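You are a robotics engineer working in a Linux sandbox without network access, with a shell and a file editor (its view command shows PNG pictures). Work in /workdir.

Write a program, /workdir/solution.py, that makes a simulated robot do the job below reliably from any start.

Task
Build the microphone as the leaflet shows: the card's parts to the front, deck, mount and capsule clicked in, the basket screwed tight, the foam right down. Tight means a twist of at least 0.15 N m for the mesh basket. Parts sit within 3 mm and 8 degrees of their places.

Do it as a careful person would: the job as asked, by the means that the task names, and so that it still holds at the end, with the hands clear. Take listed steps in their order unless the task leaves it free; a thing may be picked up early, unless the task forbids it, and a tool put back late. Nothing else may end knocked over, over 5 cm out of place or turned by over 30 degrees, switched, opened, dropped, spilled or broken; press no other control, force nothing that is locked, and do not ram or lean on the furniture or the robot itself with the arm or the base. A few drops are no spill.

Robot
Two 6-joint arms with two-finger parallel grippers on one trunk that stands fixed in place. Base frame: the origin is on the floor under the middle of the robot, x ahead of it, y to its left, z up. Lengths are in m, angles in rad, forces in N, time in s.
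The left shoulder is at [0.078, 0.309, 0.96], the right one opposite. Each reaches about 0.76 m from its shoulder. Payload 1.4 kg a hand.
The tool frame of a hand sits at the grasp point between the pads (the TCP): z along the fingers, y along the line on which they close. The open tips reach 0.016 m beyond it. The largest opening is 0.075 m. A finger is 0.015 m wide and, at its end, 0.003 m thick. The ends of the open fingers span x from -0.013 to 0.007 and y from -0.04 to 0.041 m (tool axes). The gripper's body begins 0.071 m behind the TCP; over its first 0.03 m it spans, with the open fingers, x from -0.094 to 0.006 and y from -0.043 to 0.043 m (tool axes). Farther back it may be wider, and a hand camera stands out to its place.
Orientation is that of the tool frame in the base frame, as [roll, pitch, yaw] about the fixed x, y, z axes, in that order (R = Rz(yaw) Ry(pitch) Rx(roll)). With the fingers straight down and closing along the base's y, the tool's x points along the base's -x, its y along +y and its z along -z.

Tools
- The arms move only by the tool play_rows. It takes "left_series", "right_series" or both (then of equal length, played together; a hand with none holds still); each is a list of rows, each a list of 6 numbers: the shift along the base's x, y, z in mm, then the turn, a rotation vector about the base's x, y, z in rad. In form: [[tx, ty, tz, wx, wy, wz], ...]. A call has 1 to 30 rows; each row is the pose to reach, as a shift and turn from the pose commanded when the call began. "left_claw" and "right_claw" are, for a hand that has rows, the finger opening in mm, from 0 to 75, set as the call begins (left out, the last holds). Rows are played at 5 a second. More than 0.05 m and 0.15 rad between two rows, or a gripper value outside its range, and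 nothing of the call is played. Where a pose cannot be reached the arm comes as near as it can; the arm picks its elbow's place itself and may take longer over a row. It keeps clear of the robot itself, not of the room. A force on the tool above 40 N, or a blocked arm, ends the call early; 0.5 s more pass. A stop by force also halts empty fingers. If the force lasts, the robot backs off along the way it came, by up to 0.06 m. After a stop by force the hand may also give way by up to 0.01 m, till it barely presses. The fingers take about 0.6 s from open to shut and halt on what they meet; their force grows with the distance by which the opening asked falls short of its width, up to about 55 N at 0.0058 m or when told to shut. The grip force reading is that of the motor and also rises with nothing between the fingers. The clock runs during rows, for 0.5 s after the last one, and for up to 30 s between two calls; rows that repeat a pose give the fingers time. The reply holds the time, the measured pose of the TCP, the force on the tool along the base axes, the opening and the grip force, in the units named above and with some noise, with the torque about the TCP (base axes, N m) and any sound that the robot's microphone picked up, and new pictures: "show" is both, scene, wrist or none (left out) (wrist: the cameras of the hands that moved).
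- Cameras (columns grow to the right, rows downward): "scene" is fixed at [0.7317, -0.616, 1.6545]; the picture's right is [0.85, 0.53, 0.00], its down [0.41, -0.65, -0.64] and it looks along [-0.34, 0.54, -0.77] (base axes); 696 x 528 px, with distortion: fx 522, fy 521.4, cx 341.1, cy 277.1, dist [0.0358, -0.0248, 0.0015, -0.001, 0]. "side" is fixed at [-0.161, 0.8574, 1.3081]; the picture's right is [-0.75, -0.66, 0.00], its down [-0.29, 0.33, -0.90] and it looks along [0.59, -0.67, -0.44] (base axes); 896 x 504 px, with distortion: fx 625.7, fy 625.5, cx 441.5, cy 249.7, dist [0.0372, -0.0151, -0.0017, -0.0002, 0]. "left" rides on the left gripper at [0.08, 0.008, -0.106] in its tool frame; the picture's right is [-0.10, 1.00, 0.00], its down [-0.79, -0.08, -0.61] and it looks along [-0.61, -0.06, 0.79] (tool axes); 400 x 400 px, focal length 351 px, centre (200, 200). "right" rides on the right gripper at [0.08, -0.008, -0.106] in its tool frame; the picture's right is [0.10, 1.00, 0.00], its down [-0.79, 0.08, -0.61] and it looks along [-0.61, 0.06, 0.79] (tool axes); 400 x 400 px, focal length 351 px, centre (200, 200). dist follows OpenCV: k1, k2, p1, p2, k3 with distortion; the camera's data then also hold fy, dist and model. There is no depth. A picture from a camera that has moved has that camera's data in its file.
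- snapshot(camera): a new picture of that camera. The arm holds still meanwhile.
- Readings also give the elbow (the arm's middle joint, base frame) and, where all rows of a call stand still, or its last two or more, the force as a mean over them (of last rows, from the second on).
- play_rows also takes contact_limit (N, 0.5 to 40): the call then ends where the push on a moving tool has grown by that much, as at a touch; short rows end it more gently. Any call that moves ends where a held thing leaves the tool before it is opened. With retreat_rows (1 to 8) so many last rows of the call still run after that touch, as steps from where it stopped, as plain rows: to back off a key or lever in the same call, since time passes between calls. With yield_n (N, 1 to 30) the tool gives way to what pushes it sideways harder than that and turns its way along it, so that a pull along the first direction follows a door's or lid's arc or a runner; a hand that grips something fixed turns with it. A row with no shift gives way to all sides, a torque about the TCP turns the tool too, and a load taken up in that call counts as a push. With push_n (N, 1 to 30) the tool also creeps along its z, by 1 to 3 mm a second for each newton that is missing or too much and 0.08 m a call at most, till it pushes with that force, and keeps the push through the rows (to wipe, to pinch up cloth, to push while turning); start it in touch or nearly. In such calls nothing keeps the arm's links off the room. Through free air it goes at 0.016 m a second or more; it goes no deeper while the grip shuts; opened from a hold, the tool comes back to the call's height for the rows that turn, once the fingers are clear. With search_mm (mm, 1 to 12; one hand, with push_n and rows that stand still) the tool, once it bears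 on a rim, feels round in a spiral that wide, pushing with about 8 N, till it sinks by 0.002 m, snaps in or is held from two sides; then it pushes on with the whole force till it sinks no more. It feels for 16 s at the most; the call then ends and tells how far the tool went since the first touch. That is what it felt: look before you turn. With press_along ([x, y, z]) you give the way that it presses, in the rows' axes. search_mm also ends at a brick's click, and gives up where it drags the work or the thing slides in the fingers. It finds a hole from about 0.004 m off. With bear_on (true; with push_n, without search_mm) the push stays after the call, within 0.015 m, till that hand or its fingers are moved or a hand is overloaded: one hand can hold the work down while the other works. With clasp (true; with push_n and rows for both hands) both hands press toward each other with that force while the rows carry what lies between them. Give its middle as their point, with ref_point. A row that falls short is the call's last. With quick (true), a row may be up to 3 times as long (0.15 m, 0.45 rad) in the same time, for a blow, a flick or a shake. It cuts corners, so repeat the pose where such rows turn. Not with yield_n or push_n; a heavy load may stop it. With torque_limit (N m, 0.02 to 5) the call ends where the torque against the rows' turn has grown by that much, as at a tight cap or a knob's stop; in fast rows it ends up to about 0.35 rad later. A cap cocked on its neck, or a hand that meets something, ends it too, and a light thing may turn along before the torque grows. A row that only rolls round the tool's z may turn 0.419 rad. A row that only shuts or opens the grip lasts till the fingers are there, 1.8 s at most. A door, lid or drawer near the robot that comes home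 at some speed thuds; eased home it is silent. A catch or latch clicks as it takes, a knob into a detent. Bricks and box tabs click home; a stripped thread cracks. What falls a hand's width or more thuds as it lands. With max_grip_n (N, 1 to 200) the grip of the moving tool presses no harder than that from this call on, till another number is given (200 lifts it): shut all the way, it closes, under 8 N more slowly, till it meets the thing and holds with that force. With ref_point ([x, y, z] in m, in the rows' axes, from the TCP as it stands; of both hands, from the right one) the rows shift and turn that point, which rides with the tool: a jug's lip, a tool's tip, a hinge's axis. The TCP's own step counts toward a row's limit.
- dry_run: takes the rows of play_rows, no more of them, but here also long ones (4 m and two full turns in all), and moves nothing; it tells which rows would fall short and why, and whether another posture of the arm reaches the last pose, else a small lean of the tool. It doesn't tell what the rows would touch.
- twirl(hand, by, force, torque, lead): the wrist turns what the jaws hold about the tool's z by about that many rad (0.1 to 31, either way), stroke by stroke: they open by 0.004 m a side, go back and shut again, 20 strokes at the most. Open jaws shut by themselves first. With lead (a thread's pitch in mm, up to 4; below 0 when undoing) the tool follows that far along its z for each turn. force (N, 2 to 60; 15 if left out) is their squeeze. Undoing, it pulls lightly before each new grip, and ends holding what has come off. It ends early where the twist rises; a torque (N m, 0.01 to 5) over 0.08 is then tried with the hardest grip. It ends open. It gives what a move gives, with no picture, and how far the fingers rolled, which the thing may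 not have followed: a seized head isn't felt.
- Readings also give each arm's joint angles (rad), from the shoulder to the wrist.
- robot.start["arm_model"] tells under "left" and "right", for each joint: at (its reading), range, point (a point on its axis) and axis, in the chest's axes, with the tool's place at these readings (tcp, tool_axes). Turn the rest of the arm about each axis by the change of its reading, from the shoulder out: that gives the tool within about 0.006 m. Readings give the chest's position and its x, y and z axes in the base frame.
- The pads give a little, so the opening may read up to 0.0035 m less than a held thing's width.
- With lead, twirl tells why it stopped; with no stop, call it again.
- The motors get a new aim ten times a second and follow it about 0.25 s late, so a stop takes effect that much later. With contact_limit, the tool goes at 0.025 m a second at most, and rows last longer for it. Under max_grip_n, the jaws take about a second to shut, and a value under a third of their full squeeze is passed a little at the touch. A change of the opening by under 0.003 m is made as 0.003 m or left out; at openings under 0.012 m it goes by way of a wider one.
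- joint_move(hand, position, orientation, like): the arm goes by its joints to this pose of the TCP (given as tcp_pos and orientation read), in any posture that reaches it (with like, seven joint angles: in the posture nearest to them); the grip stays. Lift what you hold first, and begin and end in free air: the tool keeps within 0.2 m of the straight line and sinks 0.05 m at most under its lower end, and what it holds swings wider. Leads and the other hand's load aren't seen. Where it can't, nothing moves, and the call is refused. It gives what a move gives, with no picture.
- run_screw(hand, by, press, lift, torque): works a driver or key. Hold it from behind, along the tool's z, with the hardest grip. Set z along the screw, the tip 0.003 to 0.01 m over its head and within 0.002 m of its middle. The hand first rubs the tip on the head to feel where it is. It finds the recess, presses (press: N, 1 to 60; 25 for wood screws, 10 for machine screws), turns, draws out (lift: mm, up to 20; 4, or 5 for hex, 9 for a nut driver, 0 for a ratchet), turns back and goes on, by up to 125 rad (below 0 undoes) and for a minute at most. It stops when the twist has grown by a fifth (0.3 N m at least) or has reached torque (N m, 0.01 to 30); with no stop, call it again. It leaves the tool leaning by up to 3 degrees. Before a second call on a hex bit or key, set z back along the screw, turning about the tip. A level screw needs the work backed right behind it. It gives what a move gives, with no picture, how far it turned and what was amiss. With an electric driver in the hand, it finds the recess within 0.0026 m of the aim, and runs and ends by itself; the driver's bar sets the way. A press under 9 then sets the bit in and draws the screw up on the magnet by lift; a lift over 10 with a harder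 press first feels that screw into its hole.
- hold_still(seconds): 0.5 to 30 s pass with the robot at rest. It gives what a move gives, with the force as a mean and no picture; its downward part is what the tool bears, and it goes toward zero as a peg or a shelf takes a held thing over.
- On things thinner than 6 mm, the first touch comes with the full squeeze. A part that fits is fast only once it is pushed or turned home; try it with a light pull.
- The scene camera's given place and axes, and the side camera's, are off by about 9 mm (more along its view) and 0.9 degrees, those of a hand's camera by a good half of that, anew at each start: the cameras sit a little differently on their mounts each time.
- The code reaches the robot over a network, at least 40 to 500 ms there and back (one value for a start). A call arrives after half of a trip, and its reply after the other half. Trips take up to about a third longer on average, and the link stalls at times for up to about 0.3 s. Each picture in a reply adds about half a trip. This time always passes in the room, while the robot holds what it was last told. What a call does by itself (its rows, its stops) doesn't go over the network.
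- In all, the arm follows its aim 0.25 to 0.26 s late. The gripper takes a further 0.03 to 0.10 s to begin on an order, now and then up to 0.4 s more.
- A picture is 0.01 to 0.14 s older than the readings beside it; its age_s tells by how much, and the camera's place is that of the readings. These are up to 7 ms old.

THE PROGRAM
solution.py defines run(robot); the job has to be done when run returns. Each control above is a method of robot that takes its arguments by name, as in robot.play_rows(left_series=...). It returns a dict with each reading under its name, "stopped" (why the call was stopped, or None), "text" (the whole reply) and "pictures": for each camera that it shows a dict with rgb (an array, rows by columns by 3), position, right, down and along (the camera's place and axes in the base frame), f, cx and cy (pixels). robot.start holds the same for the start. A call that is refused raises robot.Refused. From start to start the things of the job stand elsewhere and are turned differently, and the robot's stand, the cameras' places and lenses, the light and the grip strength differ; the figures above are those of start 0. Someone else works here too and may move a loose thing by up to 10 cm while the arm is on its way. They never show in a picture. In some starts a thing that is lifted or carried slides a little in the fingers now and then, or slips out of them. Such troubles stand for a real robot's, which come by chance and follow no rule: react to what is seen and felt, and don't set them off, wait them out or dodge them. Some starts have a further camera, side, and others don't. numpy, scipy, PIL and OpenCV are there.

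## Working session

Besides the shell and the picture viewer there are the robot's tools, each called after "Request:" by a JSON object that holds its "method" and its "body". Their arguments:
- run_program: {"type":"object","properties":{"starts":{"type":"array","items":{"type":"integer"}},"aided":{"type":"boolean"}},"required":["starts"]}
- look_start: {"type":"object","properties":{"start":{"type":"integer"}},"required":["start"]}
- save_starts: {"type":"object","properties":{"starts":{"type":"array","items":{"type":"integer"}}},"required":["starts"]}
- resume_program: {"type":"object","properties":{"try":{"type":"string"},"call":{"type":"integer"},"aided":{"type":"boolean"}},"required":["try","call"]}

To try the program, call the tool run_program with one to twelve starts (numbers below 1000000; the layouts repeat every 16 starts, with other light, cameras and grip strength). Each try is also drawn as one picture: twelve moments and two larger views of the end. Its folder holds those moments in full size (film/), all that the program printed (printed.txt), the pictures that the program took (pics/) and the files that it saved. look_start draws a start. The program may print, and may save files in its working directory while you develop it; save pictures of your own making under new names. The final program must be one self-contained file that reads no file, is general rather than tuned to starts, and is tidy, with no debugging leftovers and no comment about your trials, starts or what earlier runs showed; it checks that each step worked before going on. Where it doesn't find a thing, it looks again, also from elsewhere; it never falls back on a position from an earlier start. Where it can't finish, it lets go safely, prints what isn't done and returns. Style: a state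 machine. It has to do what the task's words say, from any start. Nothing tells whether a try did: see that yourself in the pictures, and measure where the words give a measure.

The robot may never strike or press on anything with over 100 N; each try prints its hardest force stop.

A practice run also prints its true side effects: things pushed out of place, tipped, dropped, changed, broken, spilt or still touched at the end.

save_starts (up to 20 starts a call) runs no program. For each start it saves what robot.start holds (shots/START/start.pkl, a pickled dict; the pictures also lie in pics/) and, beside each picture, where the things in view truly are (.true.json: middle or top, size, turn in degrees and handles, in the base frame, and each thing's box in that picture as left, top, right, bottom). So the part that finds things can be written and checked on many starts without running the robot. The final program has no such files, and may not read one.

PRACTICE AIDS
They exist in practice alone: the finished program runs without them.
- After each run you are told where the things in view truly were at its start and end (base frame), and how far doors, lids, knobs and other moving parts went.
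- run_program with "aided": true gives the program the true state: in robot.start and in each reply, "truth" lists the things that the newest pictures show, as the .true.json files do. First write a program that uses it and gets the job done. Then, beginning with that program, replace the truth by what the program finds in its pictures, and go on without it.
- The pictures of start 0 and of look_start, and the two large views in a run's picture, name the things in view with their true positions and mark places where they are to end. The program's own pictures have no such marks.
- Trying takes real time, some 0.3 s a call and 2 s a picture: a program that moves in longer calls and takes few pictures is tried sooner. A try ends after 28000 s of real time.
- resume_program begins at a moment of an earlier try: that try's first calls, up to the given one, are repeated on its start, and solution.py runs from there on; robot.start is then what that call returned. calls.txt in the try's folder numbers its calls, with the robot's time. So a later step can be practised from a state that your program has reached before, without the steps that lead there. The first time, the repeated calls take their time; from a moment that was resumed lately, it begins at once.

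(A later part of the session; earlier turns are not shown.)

```bash
cd /workdir; cat src/m9* src/m6*
```

```text
# ----------------------------------------------------------------------------- choosing holds

LOOKING_OPENING, SPARE_OPENING, RELEASE_OPENING = 0.018, 0.007, 0.008
STANDOFF, LIFT, HOVER = 0.05, 0.04, 0.012
STROKE_STEP, STROKE_OPENING, TAMPING_OPENING = 0.1, 0.014, 0.008
MOST_GIVE = 0.115


def backed_off(tools, distance):
    """Tool poses drawn away from a part, half upward and half backward."""
    return shifted(tools, unit(Z - tools[..., :3, 2]) * distance)


def lean(tools):
    """How far the fingers point away from straight down."""
    return np.arccos(np.clip(-tools[..., 2, 2], -1, 1))


class Transfer(NamedTuple):
    """An arm, a hold on a part, and where the part goes with it: to a goal on the mat, or else home.

    The hold is given for the part after one of its turns. With through it can press the part right in.
    """
    cost: float
    arm: Arm
    hold: np.ndarray
    width: float
    goal: np.ndarray = None
    turn: np.ndarray = np.eye(4)
    through: bool = False


def cheapest(moves):
    return min((move for move in moves if np.isfinite(move.cost)), key=lambda move: move.cost, default=None)


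class Chooser:
    """Finds the arm and the hold for a part's next move; a part in a hand keeps both."""

    def __init__(self, bench, part):
        self.bench, self.part, self.blocks = bench, part, bench.blocks([part])
        self.bystanders = bench.bystanders(part)
        self.holder = bench.holder(part)
        self.arms, self.holds = list(bench.rig.arms.values()), part.holds
        if self.holder:
            self.arms = [self.holder]
            self.holds = Holds(inverse(self.holder.grip)[None], np.array([self.holder.opening]), np.zeros(1))

    def _rate(self, arm, stages, wanted):
        """What it costs to pass through the stages, each a table of tool poses by hold with the fingers' play."""
        solved = [arm.solve(tools) for tools, _ in stages]
        room = np.min([room for _, room in solved], 0)
        failures = self.bench.failures_near(arm, stages[0][0])
        usable = wanted & (room > (0.02 if self.holder else 0.08)) & (failures < 3)
        gap, berth = np.full((2, *room.shape), 0.02)
        for (q, _), (_, play) in zip(solved, stages):
            for width in np.unique(self.holds.widths):
                rows = usable & (self.holds.widths == width)
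                if rows.any():
                    space = Space(arm, self.blocks, opening=min(width + play, WIDE_OPEN))
                    gap[rows] = np.minimum(gap[rows], space.clearance(q[rows]))
                    rows &= gap > -0.003
                    berth[rows] = np.minimum(berth[rows], space.gap(q[rows], self.bystanders))
            usable &= gap > (-0.003 if self.holder else 0.0008)
        cramp = 0.002 / (np.maximum(gap, -0.0015) + 0.002) + 0.01 / np.maximum(berth, 0.001)
        return np.where(usable, 0.12 / np.maximum(room, 0.08) + cramp + 4 * failures, np.inf)

    def _give(self, arm, tools, force):
        """How far the arm gives under a force along the part's axis, as a share of what the robot puts up with."""
        if not force:
            return np.zeros(tools.shape[:-2])
        return force * compliance(arm.solve(tools)[0], inverse(self.holds.poses)[:, :3, 3]) / MOST_GIVE

    def resting(self, arm, poses, wanted=True):
        """Costs of taking the part up from these poses, or of putting it down there, by pose and hold."""
        tools = poses[:, None] @ self.holds.poses
        stages = [(tools, SPARE_OPENING), (backed_off(tools, 0.012), SPARE_OPENING),
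                  (backed_off(tools, 0.028), SPARE_OPENING), (backed_off(tools, STANDOFF), LOOKING_OPENING),
                  (shifted(tools, Z * LIFT), 0)]
        give = self._give(arm, tools, 1.15 * self.part.weight)
        return self._rate(arm, stages, wanted & (give < 1)) + self.holds.penalties + 0.5 * (1 + tools[..., 2, 2]) + 2 * give ** 2

    def taking(self, arm):
        return np.zeros(1) if self.holder else self.resting(arm, self.part.pose[None])[0]

    def homing(self, arm, turns, wanted=True):
        """Costs of bringing the part to its home, by turn and hold, and which of them can press it right in."""
        part = self.part
        tools = (part.home() @ turns)[:, None] @ self.holds.poses
        upright = wanted & ((turns[:, None] @ self.holds.poses)[..., 2, 3] > part.shape.centre[2] - 0.014)
        give, costs = self._give(arm, tools, part.click), []
        for rise, allowed in ((0, upright & (lean(tools) < (0.55 if part.click else 0.75))), (part.engaged, upright)):
            low = shifted(tools, Z * rise)
            stages = [(low, 0), (low, RELEASE_OPENING), (backed_off(low, 0.04), RELEASE_OPENING),
                      (shifted(tools, Z * (part.mouths[0] + HOVER)), 0)]
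            costs.append(self._rate(arm, stages, allowed) + 1.5 * np.minimum(lean(tools), 0.8) ** 2)
        through = np.isfinite(costs[0])
        return np.where(through, costs[0] + 1.5 * give ** 2, costs[1] + 5), through

    def straight_home(self, turns=None):
        turns, moves = self.part.turns if turns is None else turns, []
        for arm in self.arms:
            taking = self.taking(arm)
            costs, through = self.homing(arm, turns, np.isfinite(taking))
            turn, hold = np.unravel_index((costs + taking).argmin(), costs.shape)
            moves.append(Transfer(costs[turn, hold] + taking[hold], arm, turns[turn] @ self.holds.poses[hold],
                                  self.holds.widths[hold], None, turns[turn], through[turn, hold]))
        return cheapest(moves)

    def to_one_of(self, poses, costs):
        """The cheapest way to put the part down in one of these poses, which have costs of their own."""
        moves = []
        for arm in self.arms if len(poses) else ():
            taking = self.taking(arm)
            total = self.resting(arm, poses, np.isfinite(taking) & np.isfinite(costs)[:, None]) + taking + costs[:, None]
            goal, hold = np.unravel_index(total.argmin(), total.shape)
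            moves.append(Transfer(total[goal, hold], arm, self.holds.poses[hold], self.holds.widths[hold], poses[goal]))
        return cheapest(moves)

    def room_at(self, poses):
        """How far the part would stay from the things round it, in each of these poses on the mat."""
        raised = np.maximum(transform(poses, self.part.skin), [-1, -1, MAT + 0.004])
        return np.min([block.distance(raised).min(-1) for block in self.blocks if block.top() > MAT + 0.003], 0)

    def spots(self):
        """The part's ways of lying, each at a few places on the mat that are well apart and have room for it."""
        x, y = grid(np.linspace(-0.06, 0.06, 5), np.linspace(-0.24, 0.24, 25))
        places = frame(transform(self.bench.board, np.c_[x, y, 0 * x]))
        chosen = []
        for attitude in attitudes(self.part, self.part.rests):
            options = places @ attitude
            corners = transform(inverse(self.bench.board) @ options, self.part.skin)
            merit = np.minimum(self.room_at(options), 0.04) - 0.1 * norm(places[:, :2, 3] - (0.35, 0))
            merit[(self.room_at(options) < 0.012) | (np.abs(corners[..., :2]) > MAT_HALF).any((1, 2))] = -np.inf
            for _ in range(8):
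                if np.isfinite(merit.max()):
                    chosen.append(options[merit.argmax()])
                    merit[norm(options[:, :3, 3] - chosen[-1][:3, 3]) < 0.05] = -np.inf
        return np.reshape(chosen, (-1, 4, 4))

    def by_way_of_the_mat(self):
        """A move to a pose on the mat from which the part can go straight home, or else to a roomier one."""
        part, poses = self.part, self.spots()
        if not part.round:
            poses = (poses[:, None] @ part.turns).reshape(-1, 4, 4)
        onward = 30 + 10 * norm(poses[:, :2, 3] - (0.35, 0))
        for arm in self.arms if len(poses) else ():
            homing = self.homing(arm, part.turns)[0].min(0)
            onward = np.minimum(onward, (self.resting(arm, poses, np.isfinite(homing)) + homing).min(1))
        return self.to_one_of(poses, onward + 2.0 * (poses[:, 2, 2] > 0.9) * (part.shape is MOUNT))

    def putting_down(self):
        """A move of the held part to a near place on the mat."""
        poses = (self.spots()[:, None] @ self.part.turns).reshape(-1, 4, 4)
        return self.to_one_of(poses, 5 * norm(poses[:, :3, 3] - self.holder.pose()[:3, 3]))

    def next_move(self):
        return self.straight_home() or self.by_way_of_the_mat()

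    def tamping(self):
        """The arm and the tool pose that have the fingertips' front edges on the middle of the part's top."""
        part, options = self.part, []
        azimuth, tilt = grid(ALL_ROUND if part.round else ACROSS_WIDTH, np.radians(np.arange(15, 61, 5)))
        top = part.shape.corners[:, 2].max()
        tools = part.pose @ hold_poses(azimuth, tilt, TIP_HALF * np.cos(tilt), top + TIP_HALF * np.sin(tilt))
        for arm in self.arms:
            q, room = arm.solve(shifted(tools, Z * np.array([0.03, 0, -part.rise()])[:, None, None]))
            gaps = Space(arm, self.blocks, opening=TAMPING_OPENING).clearance(q.reshape(-1, 6)).reshape(room.shape)
            costs = np.where((room.min(0) > 0.05) & (gaps.min(0) > 0.001), tilt + 0.05 / room.min(0), np.inf)
            options.append((costs.min(), arm, tools[costs.argmin()]))
        cost, arm, tool = min(options, key=lambda option: option[0])
        if np.isinf(cost):
            raise Trouble(f"no hand can push the {part.name}")
        return arm, tool

    def screwing_stroke(self):
        """The arm and the tool poses, relative to the part's place, for the longest clockwise stroke round it."""
        place, best = self.part.pose[:3, 3], (0.5, None, None)
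        for arm, tilt in itertools.product(self.arms, np.radians(np.arange(15, 46, 5))):
            azimuths = heading(place - SHOULDER[arm.hand]) + np.arange(12, -13, -1) * STROKE_STEP
            tilts = np.full(len(azimuths), tilt)
            holds = hold_poses(azimuths, tilts, 0.013 * np.tan(tilts - 0.2), 0.027)
            q, room = arm.solve(shifted(holds, place))
            gaps = Space(arm, self.blocks, opening=self.holds.widths[0] + STROKE_OPENING).clearance(q)
            calm = np.abs(np.gradient(q[:, 1:4], axis=0)).max(1) < 0.65 * STROKE_STEP
            runs = itertools.groupby(range(len(q)), (calm & (room > 0.18) & (gaps > 0.01)).__getitem__)
            run = max((list(run) for usable, run in runs if usable), key=len, default=[])
            if len(run) > 3:
                best = max(best, (len(run) * STROKE_STEP - 1.3 * tilt + 1.2, arm, holds[run]), key=lambda option: option[0])
        return best[1:]

    def _awkwardness(self, poses):
        """How badly the foot would stand in these poses, for the arms' reach and for room."""
        far = norm(poses[..., None, :2, 3] - np.array([SHOULDER[hand][:2] for hand in HANDS]))
        return 25 * far.max(-1) + 10 * far.min(-1) + 25 * np.maximum(0.03 - self.room_at(poses), 0)

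    def _rehearse(self, foot_pose):
        """How many parts would have no way home, with the foot in this pose."""
        parts, stuck = self.bench.parts, 0
        poses = [part.pose for part in parts]
        self.part.pose = foot_pose
        for part in parts[1:]:
            move = Chooser(self.bench, part).next_move()
            stuck += 1 if move is None else 0.3 * (move.cost > 30)
            part.pose = part.home()
        for part, pose in zip(parts, poses):
            part.pose = pose
        return stuck

    def building_site(self):
        """The pose of the foot at which the arms work best: near them, and turned to suit the way the card lies."""
        yaw = -np.pi / 2 if self.bench.parts[1].pose[2, 2] > 0.9 else np.pi / 2
        x, y = grid(np.linspace(-0.035, 0.035, 6), np.linspace(-0.1, 0.1, 15))
        poses = self.bench.board @ frame(np.c_[x, y, 0 * x], about(Z, yaw))
        poses = poses[self.room_at(poses) > 0.009]
        poses = np.vstack([poses, frame(self.part.pose[None, :3, 3], self.bench.board[:3, :3] @ about(Z, yaw))])
        tried = []
        for pose in distinct(poses[np.argsort(self._awkwardness(poses))], self.part.turns, ORIGIN, 0.025, 1, 5):
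            tried.append((self._rehearse(pose), pose))
            if not tried[-1][0]:
                break
        return min(tried, key=lambda option: option[0])[1]

    def toward(self, site):
        """A move of the foot that brings it nearer to a pose; None if it is near enough or no move helps."""
        def remoteness(poses):
            return 40 * norm(poses[..., :2, 3] - site[:2, 3]) + 4 * np.abs(heading((inverse(site) @ poses)[..., :2, 0]))

        x, y, yaw = grid((-0.02, 0, 0.02), (-0.03, 0, 0.03), np.radians(np.arange(-120, 121, 15)))
        poses = nudged(site, np.c_[x, y, 0 * x, 0 * x, 0 * x, yaw])
        gains = remoteness(self.part.pose) - remoteness(poses)
        roomy = (self.room_at(poses) > 0.009) | ((x == 0) & (y == 0))
        on_board = (np.abs(transform(inverse(self.bench.board), poses[:, :3, 3])[:, 0]) < 0.045) | ((x == 0) & (y == 0))
        return self.to_one_of(poses, np.where((gains > 0.8) & roomy & on_board, -gains, np.inf))


# ----------------------------------------------------------------------------- the kit

ALL_ROUND = np.arange(12) * np.pi / 6
ACROSS_WIDTH, ACROSS_FACES = np.array([0.5, -0.5]) * np.pi, np.array([0, np.pi])
TIP_HALF = 0.0068


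class Holds(NamedTuple):
    """Tool poses in a part's frame, with the width between the fingers and a penalty for each."""
    poses: np.ndarray
    widths: np.ndarray
    penalties: np.ndarray


def hold_poses(azimuth, tilt, along, height):
    """Tool poses with the middle of the fingertips at a height, and so far beyond the part's axis."""
    axes = tool_axes(azimuth, tilt)
    tips = np.stack(np.broadcast_arrays(along * np.cos(azimuth), along * np.sin(azimuth), height), -1)
    return frame(tips - axes[..., 2] * FINGER_TIP, axes)


def hold_rows(width, azimuth, tilt, along, height, penalty):
    return [(pose, width / 1e3, penalty) for pose in hold_poses(azimuth, tilt, along, height)]


def from_above(width, azimuths, floor, overlap, penalty=0.0):
    """Holds whose fingers come down to a floor and cover so much of the part above it; lengths in mm."""
    azimuth, tilt = grid(azimuths, np.radians(np.arange(-30, 51, 10)))
    along = overlap / 2e3 * np.tan(tilt - 0.3)
    return hold_rows(width, azimuth, tilt, along, floor / 1e3 + TIP_HALF * np.abs(np.sin(tilt)), penalty)


def from_aside(width, azimuths, height, past, penalty=0.0, sides=(-1, 1)):
    """Holds whose fingers reach so far past the part's axis at a height; lengths in mm."""
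    azimuth, side, tilt = grid(azimuths, sides, np.radians(np.arange(50, 111, 10)))
    along = side * (past / 1e3 - TIP_HALF * np.abs(np.cos(tilt)))
    return hold_rows(width, azimuth, side * tilt, along, np.full(len(tilt), height / 1e3), penalty)


def moved(holds, motions, penalty=0.0):
    """The holds, and their images under motions that leave the gripped faces the same."""
    return holds + [(motion @ pose, width, own + penalty) for motion in motions for pose, width, own in holds]


def post(radius, low, high, pose=np.eye(4)):
    return Block(pose @ frame(Z * (low + high) / 2e3), np.array([radius, radius, (high - low) / 2]) / 1e3, True)


def brick(x, y, z):
    return box_between(*np.transpose([limits(extent) for extent in (x, y, z)]) / 1e3)


def tipped(shape, angle=90, roll=0):
    """The pose of a shape on the ground at the origin, rolled about its axis and then tipped forward; in degrees."""
    pose = turned(X, np.radians(angle)) @ turned(Z, np.radians(roll)) @ frame(-shape.centre)
    return shifted(pose, -Z * transform(pose, shape.corners)[:, 2].min())


class Mark:
    """A dark rectangle in a round face at the top of a part, and the turns that change nothing else; in mm."""

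    def __init__(self, half, surround, height, contrast, turns):
        points = np.transpose(grid(*(np.linspace(-a, a, 19) for a in surround), [height]))
        points = points[norm(points[:, :2] / surround) <= 1]
        inside = (np.abs(points[:, :2]) < half).all(1)
        self.points, self.weights = points / 1e3, ~inside / (~inside).sum() - inside / inside.sum()
        self.area, self.contrast, self.turns = 4e-6 * np.prod(half), contrast, np.array(turns)


class Part:
    """One part of the microphone: how it looks, how to hold it and where it belongs.

    turns lists the poses that leave it unchanged, rests the ways it is laid on level ground, leans the other
    ways it may lie there, nests its places on the board. It sits on its base at the height seat. On the way there it passes the mouths of its guides at
    those heights above the seat, and from engaged downward it stays in them by itself; all three in mm.
    It is gripped with the force squeeze, or only up to its width if that is 0, and clicks in at the force click.
    """

    def __init__(self, name, shape, hull, holds, turns, rests, base=None, seat=0, mouths=(0,), engaged=0, squeeze=25,
                 click=0, weight=0, nests=(), leans=(), mark=None):
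        self.name, self.shape, self.hull, self.turns, self.rests = name, shape, hull, np.array(turns), rests
        self.holds = Holds(*map(np.array, zip(*holds)))
        self.base, self.seat, self.mouths, self.engaged = base, seat / 1e3, np.array(mouths) / 1e3, engaged / 1e3
        self.squeeze, self.click, self.weight, self.nests, self.leans, self.mark = squeeze, click, weight, nests, leans, mark
        self.skin = np.vstack([block.skin() for block in hull])
        self.round = len(turns) > 2
        self.pose = None

    def home(self):
        return self.base.pose @ frame(Z * self.seat)

    def middle(self):
        return transform(self.pose, self.shape.centre)

    def is_guided(self):
        """Whether the part stands in line with its home, no higher than the first of its mouths."""
        if not self.base or self.base.pose is None or self.pose is None:
            return False
        local = inverse(self.home()) @ self.likest(self.pose, self.home())
        return norm(local[:2, 3]) < 0.008 and local[2, 2] > 0.95 and -0.006 < local[2, 3] < self.mouths[0] + 0.004

    def rise(self):
        """How far the part stands above its home."""
        return (inverse(self.home()) @ self.likest(self.pose, self.home()))[2, 3]

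    def way_home(self):
        """Poses on the part's way down through its guides."""
        return self.home() @ frame(Z * np.arange(0, self.mouths[0] + 0.003, 0.002)[:, None])

    def balls(self, pose):
        return np.c_[transform(pose, self.skin), np.zeros(len(self.skin))]

    def likest(self, pose, model):
        """The same pose of the part, described as nearly like a model pose as its symmetry allows."""
        poses = pose @ self.turns
        pose = poses[(poses[:, :3, :3] * model[:3, :3]).sum((1, 2)).argmax()]
        return pose @ turned(Z, heading((inverse(pose) @ model)[:2, 0])) if self.round else pose


def end_for_end(length):
    return frame(Z * length / 1e3, about(X, np.pi))


def kit():
    """The parts in the leaflet's order."""
    standing, half_turns, all_turns = np.eye(4), turned(Z, ACROSS_FACES), turned(Z, ALL_ROUND)
    disc = frame(Z * 0.0273)
    foot = Part("foot", FOOT,
                [post(56, 0, 16.3), post(23, 16.3, 54), *(brick(x, 4.4, (54, 128)) for x in ((13.5, 18.4), (-18.4, -13.5)))],
                from_above(36.8, ACROSS_WIDTH, 98, 24), [standing], [standing], squeeze=55, weight=13.3)
    card = Part("card", CARD, [brick(16, 1.2, (0, 66)), brick(9.6, (-12.4, 0), (12, 43.4))],
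                from_above(2.4, ACROSS_FACES, 52, 12) + from_above(32, ACROSS_WIDTH, 42, 20, 0.5)
                + [hold for height in (8, 15, 22, 30, 37, 44)
                   for hold in from_aside(32, ACROSS_WIDTH, height, min(7, 14.8 - height / 4.1), abs(height - 37) / 40)],
                [standing], [tipped(CARD, 104), tipped(CARD, -90)],
                foot, 54, [74], 57, 20, nests=frame(RACK_PLACE, about(Z, ACROSS_WIDTH)),
                leans=[tipped(CARD, 52), tipped(CARD, 90, 58), tipped(CARD, 90, -58)])
    tube = Part("tube", TUBE, [post(23, 0, 80)],
                moved(from_above(45.8, ALL_ROUND, 54, 24) + from_aside(45.8, ALL_ROUND, 56, 12), [end_for_end(79.7)]),
                [*all_turns, *(all_turns @ end_for_end(79.7))], [standing, tipped(TUBE)], foot, 48, [80, 6])
    deck = Part("deck", DECK, [post(23, 0, 15.2), post(19.6, 15.2, 21.6)], from_above(45.6, ALL_ROUND, 8, 8),
                half_turns, [standing], tube, 74, [6], 2, 55, 24,
                leans=[tipped(DECK, 180)], mark=Mark((8.3, 5.8), (10.3, 10.3), 21, 0.4, turned(Z, np.radians(np.arange(-90, 90, 1.5)))))
    mount = Part("mount", MOUNT, [brick(8, 5.5, (0, 29))],
                 from_above(16, ACROSS_WIDTH, 16, 12) + from_above(11, ACROSS_FACES, 16, 12)
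                 + moved(from_aside(16, ACROSS_WIDTH, 21, 3.7) + from_aside(11, ACROSS_FACES, 21, 6), [end_for_end(29)]),
                 half_turns, [standing, tipped(MOUNT), tipped(MOUNT, 90, 90)], deck, 10, [12], 5, 50, 18,
                 mark=Mark((4.3, 1.7), (7.5, 4.6), 29, 0.25, [standing, end_for_end(29)]))
    capsule = Part("capsule", CAPSULE, [post(16, -4.8, 4.8, disc @ turned(X, np.pi / 2)), brick(7, 4.7, (0, 13))],
                   from_above(32, ACROSS_WIDTH, 19, 16) + from_above(9.6, ACROSS_FACES, 24, 16, 0.5)
                   + moved(from_aside(32, ACROSS_WIDTH, 27, 3),
                           disc @ turned(Y, np.radians([-40, -20, 20, 40, 140, 160, 180, 200, 220])) @ inverse(disc), 1.0),
                   half_turns, [tipped(CAPSULE)], mount, 21, [8], 4, 40, 18,
                   nests=[frame(HOLDER_PLACE + Z * 0.0035, about(Z, np.pi / 2))])
    basket = Part("basket", BASKET, [post(23, 0, 70)],
                  from_above(45, ALL_ROUND, 40, 20) + moved(from_aside(45, ALL_ROUND, 42, 12), [end_for_end(66)]),
                  all_turns, [standing, tipped(BASKET)], deck, 16, [59, 5.6], 6.5, 14)
    foam = Part("foam", FOAM, [post(29, 0, 64)], from_above(57.6, ALL_ROUND, 30, 20) + from_aside(57.6, ALL_ROUND, 35, 14),
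                all_turns, [standing, tipped(FOAM)], basket, 16, [54], 46, 0)
    return [foot, card, tube, deck, mount, capsule, basket, foam]
```

```bash
cd /workdir; cat /tmp/x.py; cat dev/trace.py; cat dev/x1.py | head -30; cat dev/sum.py
```

```text
def show(job, tag):
    T = truth(job.rig.reply); f = TRUE['microphone foot']; s = ''
    for k in ('body tube', 'capsule deck', 'capsule mount', 'mesh basket'):
        if k in T: s += f" {k[-4:]}{np.round((np.array(T[k]['centre']) - f['centre'])[:2] * 1e3).astype(int)}z{T[k]['foot_top_z'][0] * 1e3 - 769:.0f}y{T[k]['yaw'] - f['yaw']:.0f}t{T[k]['tilt']}"
    tr('>>', tag, s, 'clips', job.rig.clips())


def _exp(self):
    rig=self.rig;arm=rig.arms['right'];f=self.fitter;basket=self.part;BASE[0]=580;DRAW[0]=False
    for a in rig.arms.values(): a.read(self.robot.start)
    rig.synchronise(arm)
    axis=basket.pose[:3,3]
    def rel():
        T=truth(rig.reply);return wrapped(T['mesh basket']['yaw']-T['capsule deck']['yaw'],360),wrapped(T['capsule deck']['yaw']-TRUE['microphone foot']['yaw'],360)
    f.twist(arm,axis,0,-.1,8);rig.relax(arm);rig.grip(arm,.059,rows=3)
    home=frame(axis)@turned(Z,.3)@frame(-axis)@arm.pose()
    for push,grip in [(0,14),(16,14),(8,8),(8,25),(3,25),(16,25),(3,8),(8,14)]*2:
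        rig.grip(arm,0,14);log=[];pops=0
        for k in range(12):
            n=rig.clips()
            if rel()[0]>54 or rig.clips()<4: break
            f.twist(arm,axis,0,-.1,4)
        rig.relax(arm);rig.grip(arm,.059,rows=3)
        if rig.clips()<4 or abs(rel()[1])>6:
            tr('stuck',rig.clips(),rel())
            if rig.clips()<4: break
        rig.glide(arm,home);rig.settle(arm,home,tolerance=.0007,tries=3);rig.grip(arm,0,grip)
        asked=done=0
        for k in range(24):
            before=arm.pose();n=rig.clips()
            f.twist(arm,axis,asked-done,asked-done+.04,push);asked+=.04;d=difference(before,arm.pose())[5];done+=d
            log.append(f'{rel()[0]:.0f}:{(asked-done)*1e3:.0f}')
            if rig.clips()<n:
                f.twist(arm,axis,0,.02-d-.008,push);rig.relax(arm);rig.grip(arm,.059,rows=3);log.append(f'POP({rel()[1]:.0f},{rig.clips()})');rig.grip(arm,0,grip);asked=done=0
            if asked-done>.042: break
        rig.relax(arm);rig.grip(arm,.059,rows=3);tr('>>',push,grip,' '.join(log),rel())
    raise Stop()
Job.tighten=_exp


import pickle, time, traceback, sys
np.set_printoptions(precision=1, suppress=True, linewidth=190)
EX = []; LOG = []; BASE = [0]; TRUE = {}; JOB = [None]; DRAW = [True]
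_out = open('trace.txt', 'w')
class Stop(Exception): pass
def tr(*a): print(BASE[0] + len(LOG), *a, file=_out, flush=True)
NAMES={'foot':'microphone foot','card':'circuit card','tube':'body tube','deck':'capsule deck','mount':'capsule mount','capsule':'microphone capsule','basket':'mesh basket','foam':'foam hood'}
def truth(r):
    t = r.get('truth') or []
    t = t['things'] if isinstance(t, dict) else t
    return {x['name']: x for x in t}
_call = Rig.call
def _logged(self, control, **arguments):
    r = _call(self, control, **arguments)
    LOG.append(dict(name=control, args=arguments, reply=r))
    if r['stopped']: tr('STOP', r['stopped'])
    if 'out of reach' in r['text']: tr('OUT', r['text'][r['text'].find('out of reach'):][:160].split('\n')[0])
    if r.get('heard'): tr('HEARD', r['heard'])
    for n, t in truth(r).items():
        if n in TRUE and norm(np.array(t['centre']) - TRUE[n]['centre']) > .002 and not (JOB[0] and JOB[0].to_do and NAMES[JOB[0].part.name] == n and (JOB[0].bench.holder(JOB[0].part) or JOB[0].part.is_guided())):
            tr('MOVED', n, (np.array(t['centre']) - TRUE[n]['centre']) * 1e3)
        TRUE[n] = t
    return r
Rig.call = _logged
def true_rel(rig, part):
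    T = truth(rig.reply); n = NAMES[part.name]
    if n not in T or NAMES['foot'] not in TRUE: return ''
    a, b = T[n], TRUE[NAMES['foot']]
    return f"TRUE xy{(np.array(a['centre']) - b['centre'])[:2] * 1e3} z{a['foot_top_z'][0] * 1e3 - 769:.0f} yaw{wrapped(a['yaw'] - b['yaw'], 360):.0f} tilt{a['tilt']:.0f}"
_Fit = Fit.__init__; LAST = [None]
def _fit(self, sights, *a): self.sights = sights; _Fit(self, sights, *a)
_apply = Fit.apply
def _applied(self): _apply(self); LAST[0] = self, self.sights
Fit.apply = _applied
Fit.__init__ = _fit
def draw_last(name):
    fit, sights = LAST[0]; ims = []
    for view, _, _ in sights:
        im = cv2.resize((255 * (view.rgb[..., ::-1] / 255.) ** .7).astype(np.uint8), None, fx=2, fy=2, interpolation=cv2.INTER_CUBIC)
        for t in fit.traces:
            if t.view is view:
                loc = transform(inverse(view.camera.pose()) @ t.thing.pose(), t.points); ok = t.support(loc, 1.).max(1) > .12
                for p, o in zip(view.project(loc), ok): cv2.circle(im, tuple(np.round(((p + .5) * 2 - .5) * 4).astype(int).tolist()), 3, (0, 255, 0) if o else (255, 0, 255), -1, cv2.LINE_AA, 2)
        ims.append(cv2.rotate(im[:640], cv2.ROTATE_180))
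    cv2.imwrite(name, np.hstack(ims), [1, 90])
_examine = Bench.examine
def _drawn(self, arms, parts, spreads=None, stages=FROM_AFAR, trials=()):
    p = parts[0]; arm = self.holder(p); before = arm.grip if arm else p.pose
    r = _examine(self, arms, parts, spreads, stages, trials)
    if DRAW[0]: draw_last(f'ex{BASE[0] + len(LOG):04d}.jpg')
    SH = {id(q.shape): q.name for q in self.parts}; SH.update({id(FINGERS[1]): 'f+', id(FINGERS[-1]): 'f-', id(BOARD): 'BOARD', id(RACK): 'RACK', id(HOLDER): 'HOLDER', id(LEAFLET): 'LEAFLET'})
    EX.append(dict(call=BASE[0] + len(LOG), part=p.name, held=bool(arm), q={k.name: tuple(v) for k, v in r.items()}, true=truth(self.rig.reply), views=[dict(hand=v.stance.arm.hand, camera=v.camera.pose(), tint=self.tint[v.stance.arm.hand],
        matched=[(SH[id(t.shape)], t.pose()) for t in m], hiding=[(SH[id(t.shape)], t.pose()) for t in h]) for v, m, h in LAST[0][1]]))
    d = difference(arm.grip if arm else p.pose, before) * [1e3, 1e3, 1e3, 57.3, 57.3, 57.3]; s = ''
    if p.base and p.base in self.built:
        pose = arm.pose() @ arm.grip if arm else p.pose; L = inverse(p.home()) @ p.likest(pose, p.home())
        if norm(L[:2, 3]) < .02: s = f'off{L[:3, 3] * 1e3}{rotation_vector(L[:3, :3]) * 57.3} ' + true_rel(self.rig, p)
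    tr('  ex', 'T' * bool(len(trials)), p.name, ' '.join(f'{a * 100:.0f}/{c * 100:.0f}/{n}' for a, n, c in r.values()), f'd{d}', s)
    return r
Bench.examine = _drawn
def wrap(cls, name, show):
    f = getattr(cls, name)
    def g(self, *a, **k):
        r = f(self, *a, **k); s = show(self, r, *a, **k)
        if s: tr(s)
        return r
    setattr(cls, name, g)
def _found(self, r, part, *a):
    t = TRUE.get(NAMES[part.name]); c = transform(r.pose, part.shape.centre)
    return f'  find {part.name} agr{r.agreement:.2f} odds{r.odds / max(r.size, 1):.2f} n{r.size:.0f} at{c * 1e3} up{r.pose[:3, 2] * 10}' + (f" err{(c - t['centre']) * 1e3}" if t else '')
wrap(Finder, 'find', _found)
wrap(Finder, 'find_leaflet', lambda s, r, b: f'  leaflet {r.agreement:.2f} {r.pose[:3, 3] * 1e3}')
wrap(Evidence, 'darkness', lambda s, r, m, p: f'  marks {r}' if len(r) == 2 else '')
wrap(Bench, 'calibrate', lambda s, r, v: f'  calibrate {r[1]:.2f} {s.board[:3, 3] * 1e3}')
wrap(Fitter, 'press', lambda s, r, arm, f: f'    press {f:.0f} h{s.height(arm) * 1e3:.1f}')
wrap(Fitter, 'sink', lambda s, r, arm, f: f'    sink {f * 1e3:.0f} h{s.height(arm) * 1e3:.1f}')
wrap(Fitter, 'lower', lambda s, r, arm, f: f'    lower {f * 1e3:.0f} h{s.height(arm) * 1e3:.1f}')
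wrap(Fitter, 'stroke', lambda s, r, arm, axis, length, tw: f'    stroke {r[0]:.1f} {r[1]} ' + ' '.join(f'{t * 1e3:.0f}' for t in tw[-int(r[0] / .2 + 1.5):]))
wrap(Hands, 'take', lambda s, r, part, m: f'  taken w{m.arm.opening * 1e3:.1f}/{m.width * 1e3:.1f} dev{difference(inverse(m.arm.grip), m.hold)[:3] * 1e3}')
wrap(Job, 'after', lambda s, r, st, t: f'TROUBLE {t}')
def _chosen(s, r):
    m = s.move
    if r is State.TAKE: return f'  move {m.arm.hand} cost{m.cost:.1f} w{m.width * 1e3:.0f} lean{np.degrees(lean(m.hold)):.0f} through={m.through} goal={None if m.goal is None else (m.goal[:3, 3] * 1e3, m.goal[:3, 2] * 10)}'
wrap(Job, 'choose', _chosen)
def snapshot_of(job, state):
    b = job.bench; P = b.parts; ix = lambda L: [P.index(p) for p in L]
    plain = lambda o, skip: {k: v for k, v in o.__dict__.items() if k not in skip}
    return dict(calls=BASE[0] + len(LOG), state=state, tint=b.tint, board=b.board, leaflet=b.leaflet, furniture=[(x.pose, x.half, x.round) for x in b.furniture], poses=[p.pose for p in P],
                pen=[p.holds.penalties for p in P], built=ix(b.built), lost=ix(b.lost), to_do=ix(job.to_do), sounds=job.rig.sounds, job=plain(job, ('robot', 'rig', 'bench', 'hands', 'scout', 'fitter', 'to_do', 'move', 'arms') + STATES),
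                move=job.move and tuple(job.move._replace(arm=job.move.arm.hand)), true=TRUE, failures=b.failures,
                arms={h: dict(plain(a, ('errors', 'held')), E=a.errors.__dict__, H=P.index(a.held) if a.held else None) for h, a in job.rig.arms.items()})
STATES = tuple(s.value for s in State)
def restore(job, s):
    b = job.bench; P = b.parts; A = job.rig.arms; BASE[0] = s['calls']; TRUE.update(s['true']); b.failures = s.get('failures', [])
    b.tint, b.board, b.leaflet = s['tint'], s['board'], s['leaflet']; b.furniture = [Block(*x) for x in s['furniture']]
    b.built, b.lost, job.to_do = ([P[i] for i in s[k]] for k in ('built', 'lost', 'to_do')); job.rig.sounds = s['sounds']; job.__dict__.update(s['job'])
    for p, T, pen in zip(P, s['poses'], s['pen']):
        p.pose = T
        if len(pen) == len(p.holds.penalties): p.holds.penalties[:] = pen
    job.move = s['move'] and Transfer(*s['move'])._replace(arm=A[s['move'][1]])
    for h, a in A.items():
        d = dict(s['arms'][h]); a.errors.__dict__.update(d.pop('E')); k = d.pop('H'); a.held = None if k is None else P[k]; a.__dict__.update(d)
    return State(s['state'])
def _state(name):
    f = getattr(Job, name)
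    def g(self):
        tr(name.upper(), self.part.name if self.to_do else '', f"t{self.rig.reply['clock']:.0f}")
        if DRAW[0] and name not in ('next_part', 'survey'): pickle.dump(snapshot_of(self, name), open(f'c{BASE[0] + len(LOG):04d}_{name}.state', 'wb'))
        return f(self)
    setattr(Job, name, g)
for _n in STATES: _state(_n)
_arm_init = Arm.__init__
def _init(self, hand, reply):
    _arm_init(self, hand, reply if hand in (reply.get('pictures') or {}) else dict(reply, pictures={hand: dict(position=ORIGIN, right=X, down=Y, along=Z)}))
Arm.__init__ = _init
def run(robot):
    job = JOB[0] = Job(robot); TRUE.update(truth(robot.start))
    try:
        job.run(*([restore(job, STATE)] if STATE else []))
    except Stop:
        pass
    except Exception:
        tr(traceback.format_exc()); print('CRASH', traceback.format_exc()[-150:])
    finally:
        pickle.dump(EX, open('ex.pkl', 'wb'))
        if DRAW[0]: pickle.dump(dict(start=robot.start, log=LOG, base=BASE[0]), open('log.pkl', 'wb'))
def show(job, tag):
    T = truth(job.rig.reply); f = TRUE['microphone foot']; s = ''
    for k in ('body tube', 'capsule deck', 'capsule mount', 'mesh basket'):
        if k in T: s += f" {k[-4:]}{np.round((np.array(T[k]['centre']) - f['centre'])[:2] * 1e3).astype(int)}z{T[k]['foot_top_z'][0] * 1e3 - 769:.0f}y{T[k]['yaw'] - f['yaw']:.0f}t{T[k]['tilt']}"
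    tr('>>', tag, s, 'clips', job.rig.clips())
"""usage: sum.py RUN...: one condensed paragraph per try"""
import sys,re,glob
for pat in sys.argv[1:]:
  for f in sorted(glob.glob(f'/workdir/runs/{pat}*/trace.txt')):
    out=[];last=None;cur=None
    for l in open(f):
        w=l.split()
        if len(w)<2 or not w[0].isdigit(): out.append(l.strip()[:150]);continue
        n,k=w[0],w[1]
        if k=='CHOOSE' and w[2]!=cur: cur=w[2];out.append(f'\n  {n} {cur}:')
        elif k=='move': out.append(f"{w[2][0]}{w[5][4:]}w{w[4][1:]}{'>mat' if 'goal=(' in l else '' if 'through=True' in l else '*'}")
        elif k=='HEARD': out.append(f"<{n} {' '.join(w[2:])}>")
        elif k in('TROUBLE','STOP','OUT','MOVED'): out.append(f"[{n} {k} {' '.join(w[2:])[:70]}]")
        elif k=='stroke': out.append(f's{w[2]}'+(' TIGHT('+' '.join(w[-4:])+')' if w[3]=='True' else ''))
        elif k=='press' and int(w[2])>10: out.append(f'p{w[2]}')
        elif k=='sink' and float(w[3][1:])>float(w[2])+3.6: out.append(f'rim({n})')
        elif k in('PUSH_HOME','GIVE_UP'): out.append(k.lower())
        elif k=='find' and cur: out.append(f"find({w[2]} {w[3]} {l[l.find('err'):].strip()})")
        elif k=='find' and (float(w[3][3:])<.62): out.append(f"find({w[2]} {w[3]} {l[l.find('err'):].strip()})")
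        elif k=='ex' and w[2]=='T' and 'TRUE' in l and cur==w[3] and last=='CHECK': out.append('='+re.sub(r' +',' ',l[l.find('TRUE')+5:].strip()))
        if k.isupper() and k not in('HEARD','MOVED','STOP','OUT'): last=k
    print(f.split('/')[-2],n,' '.join(out))
```

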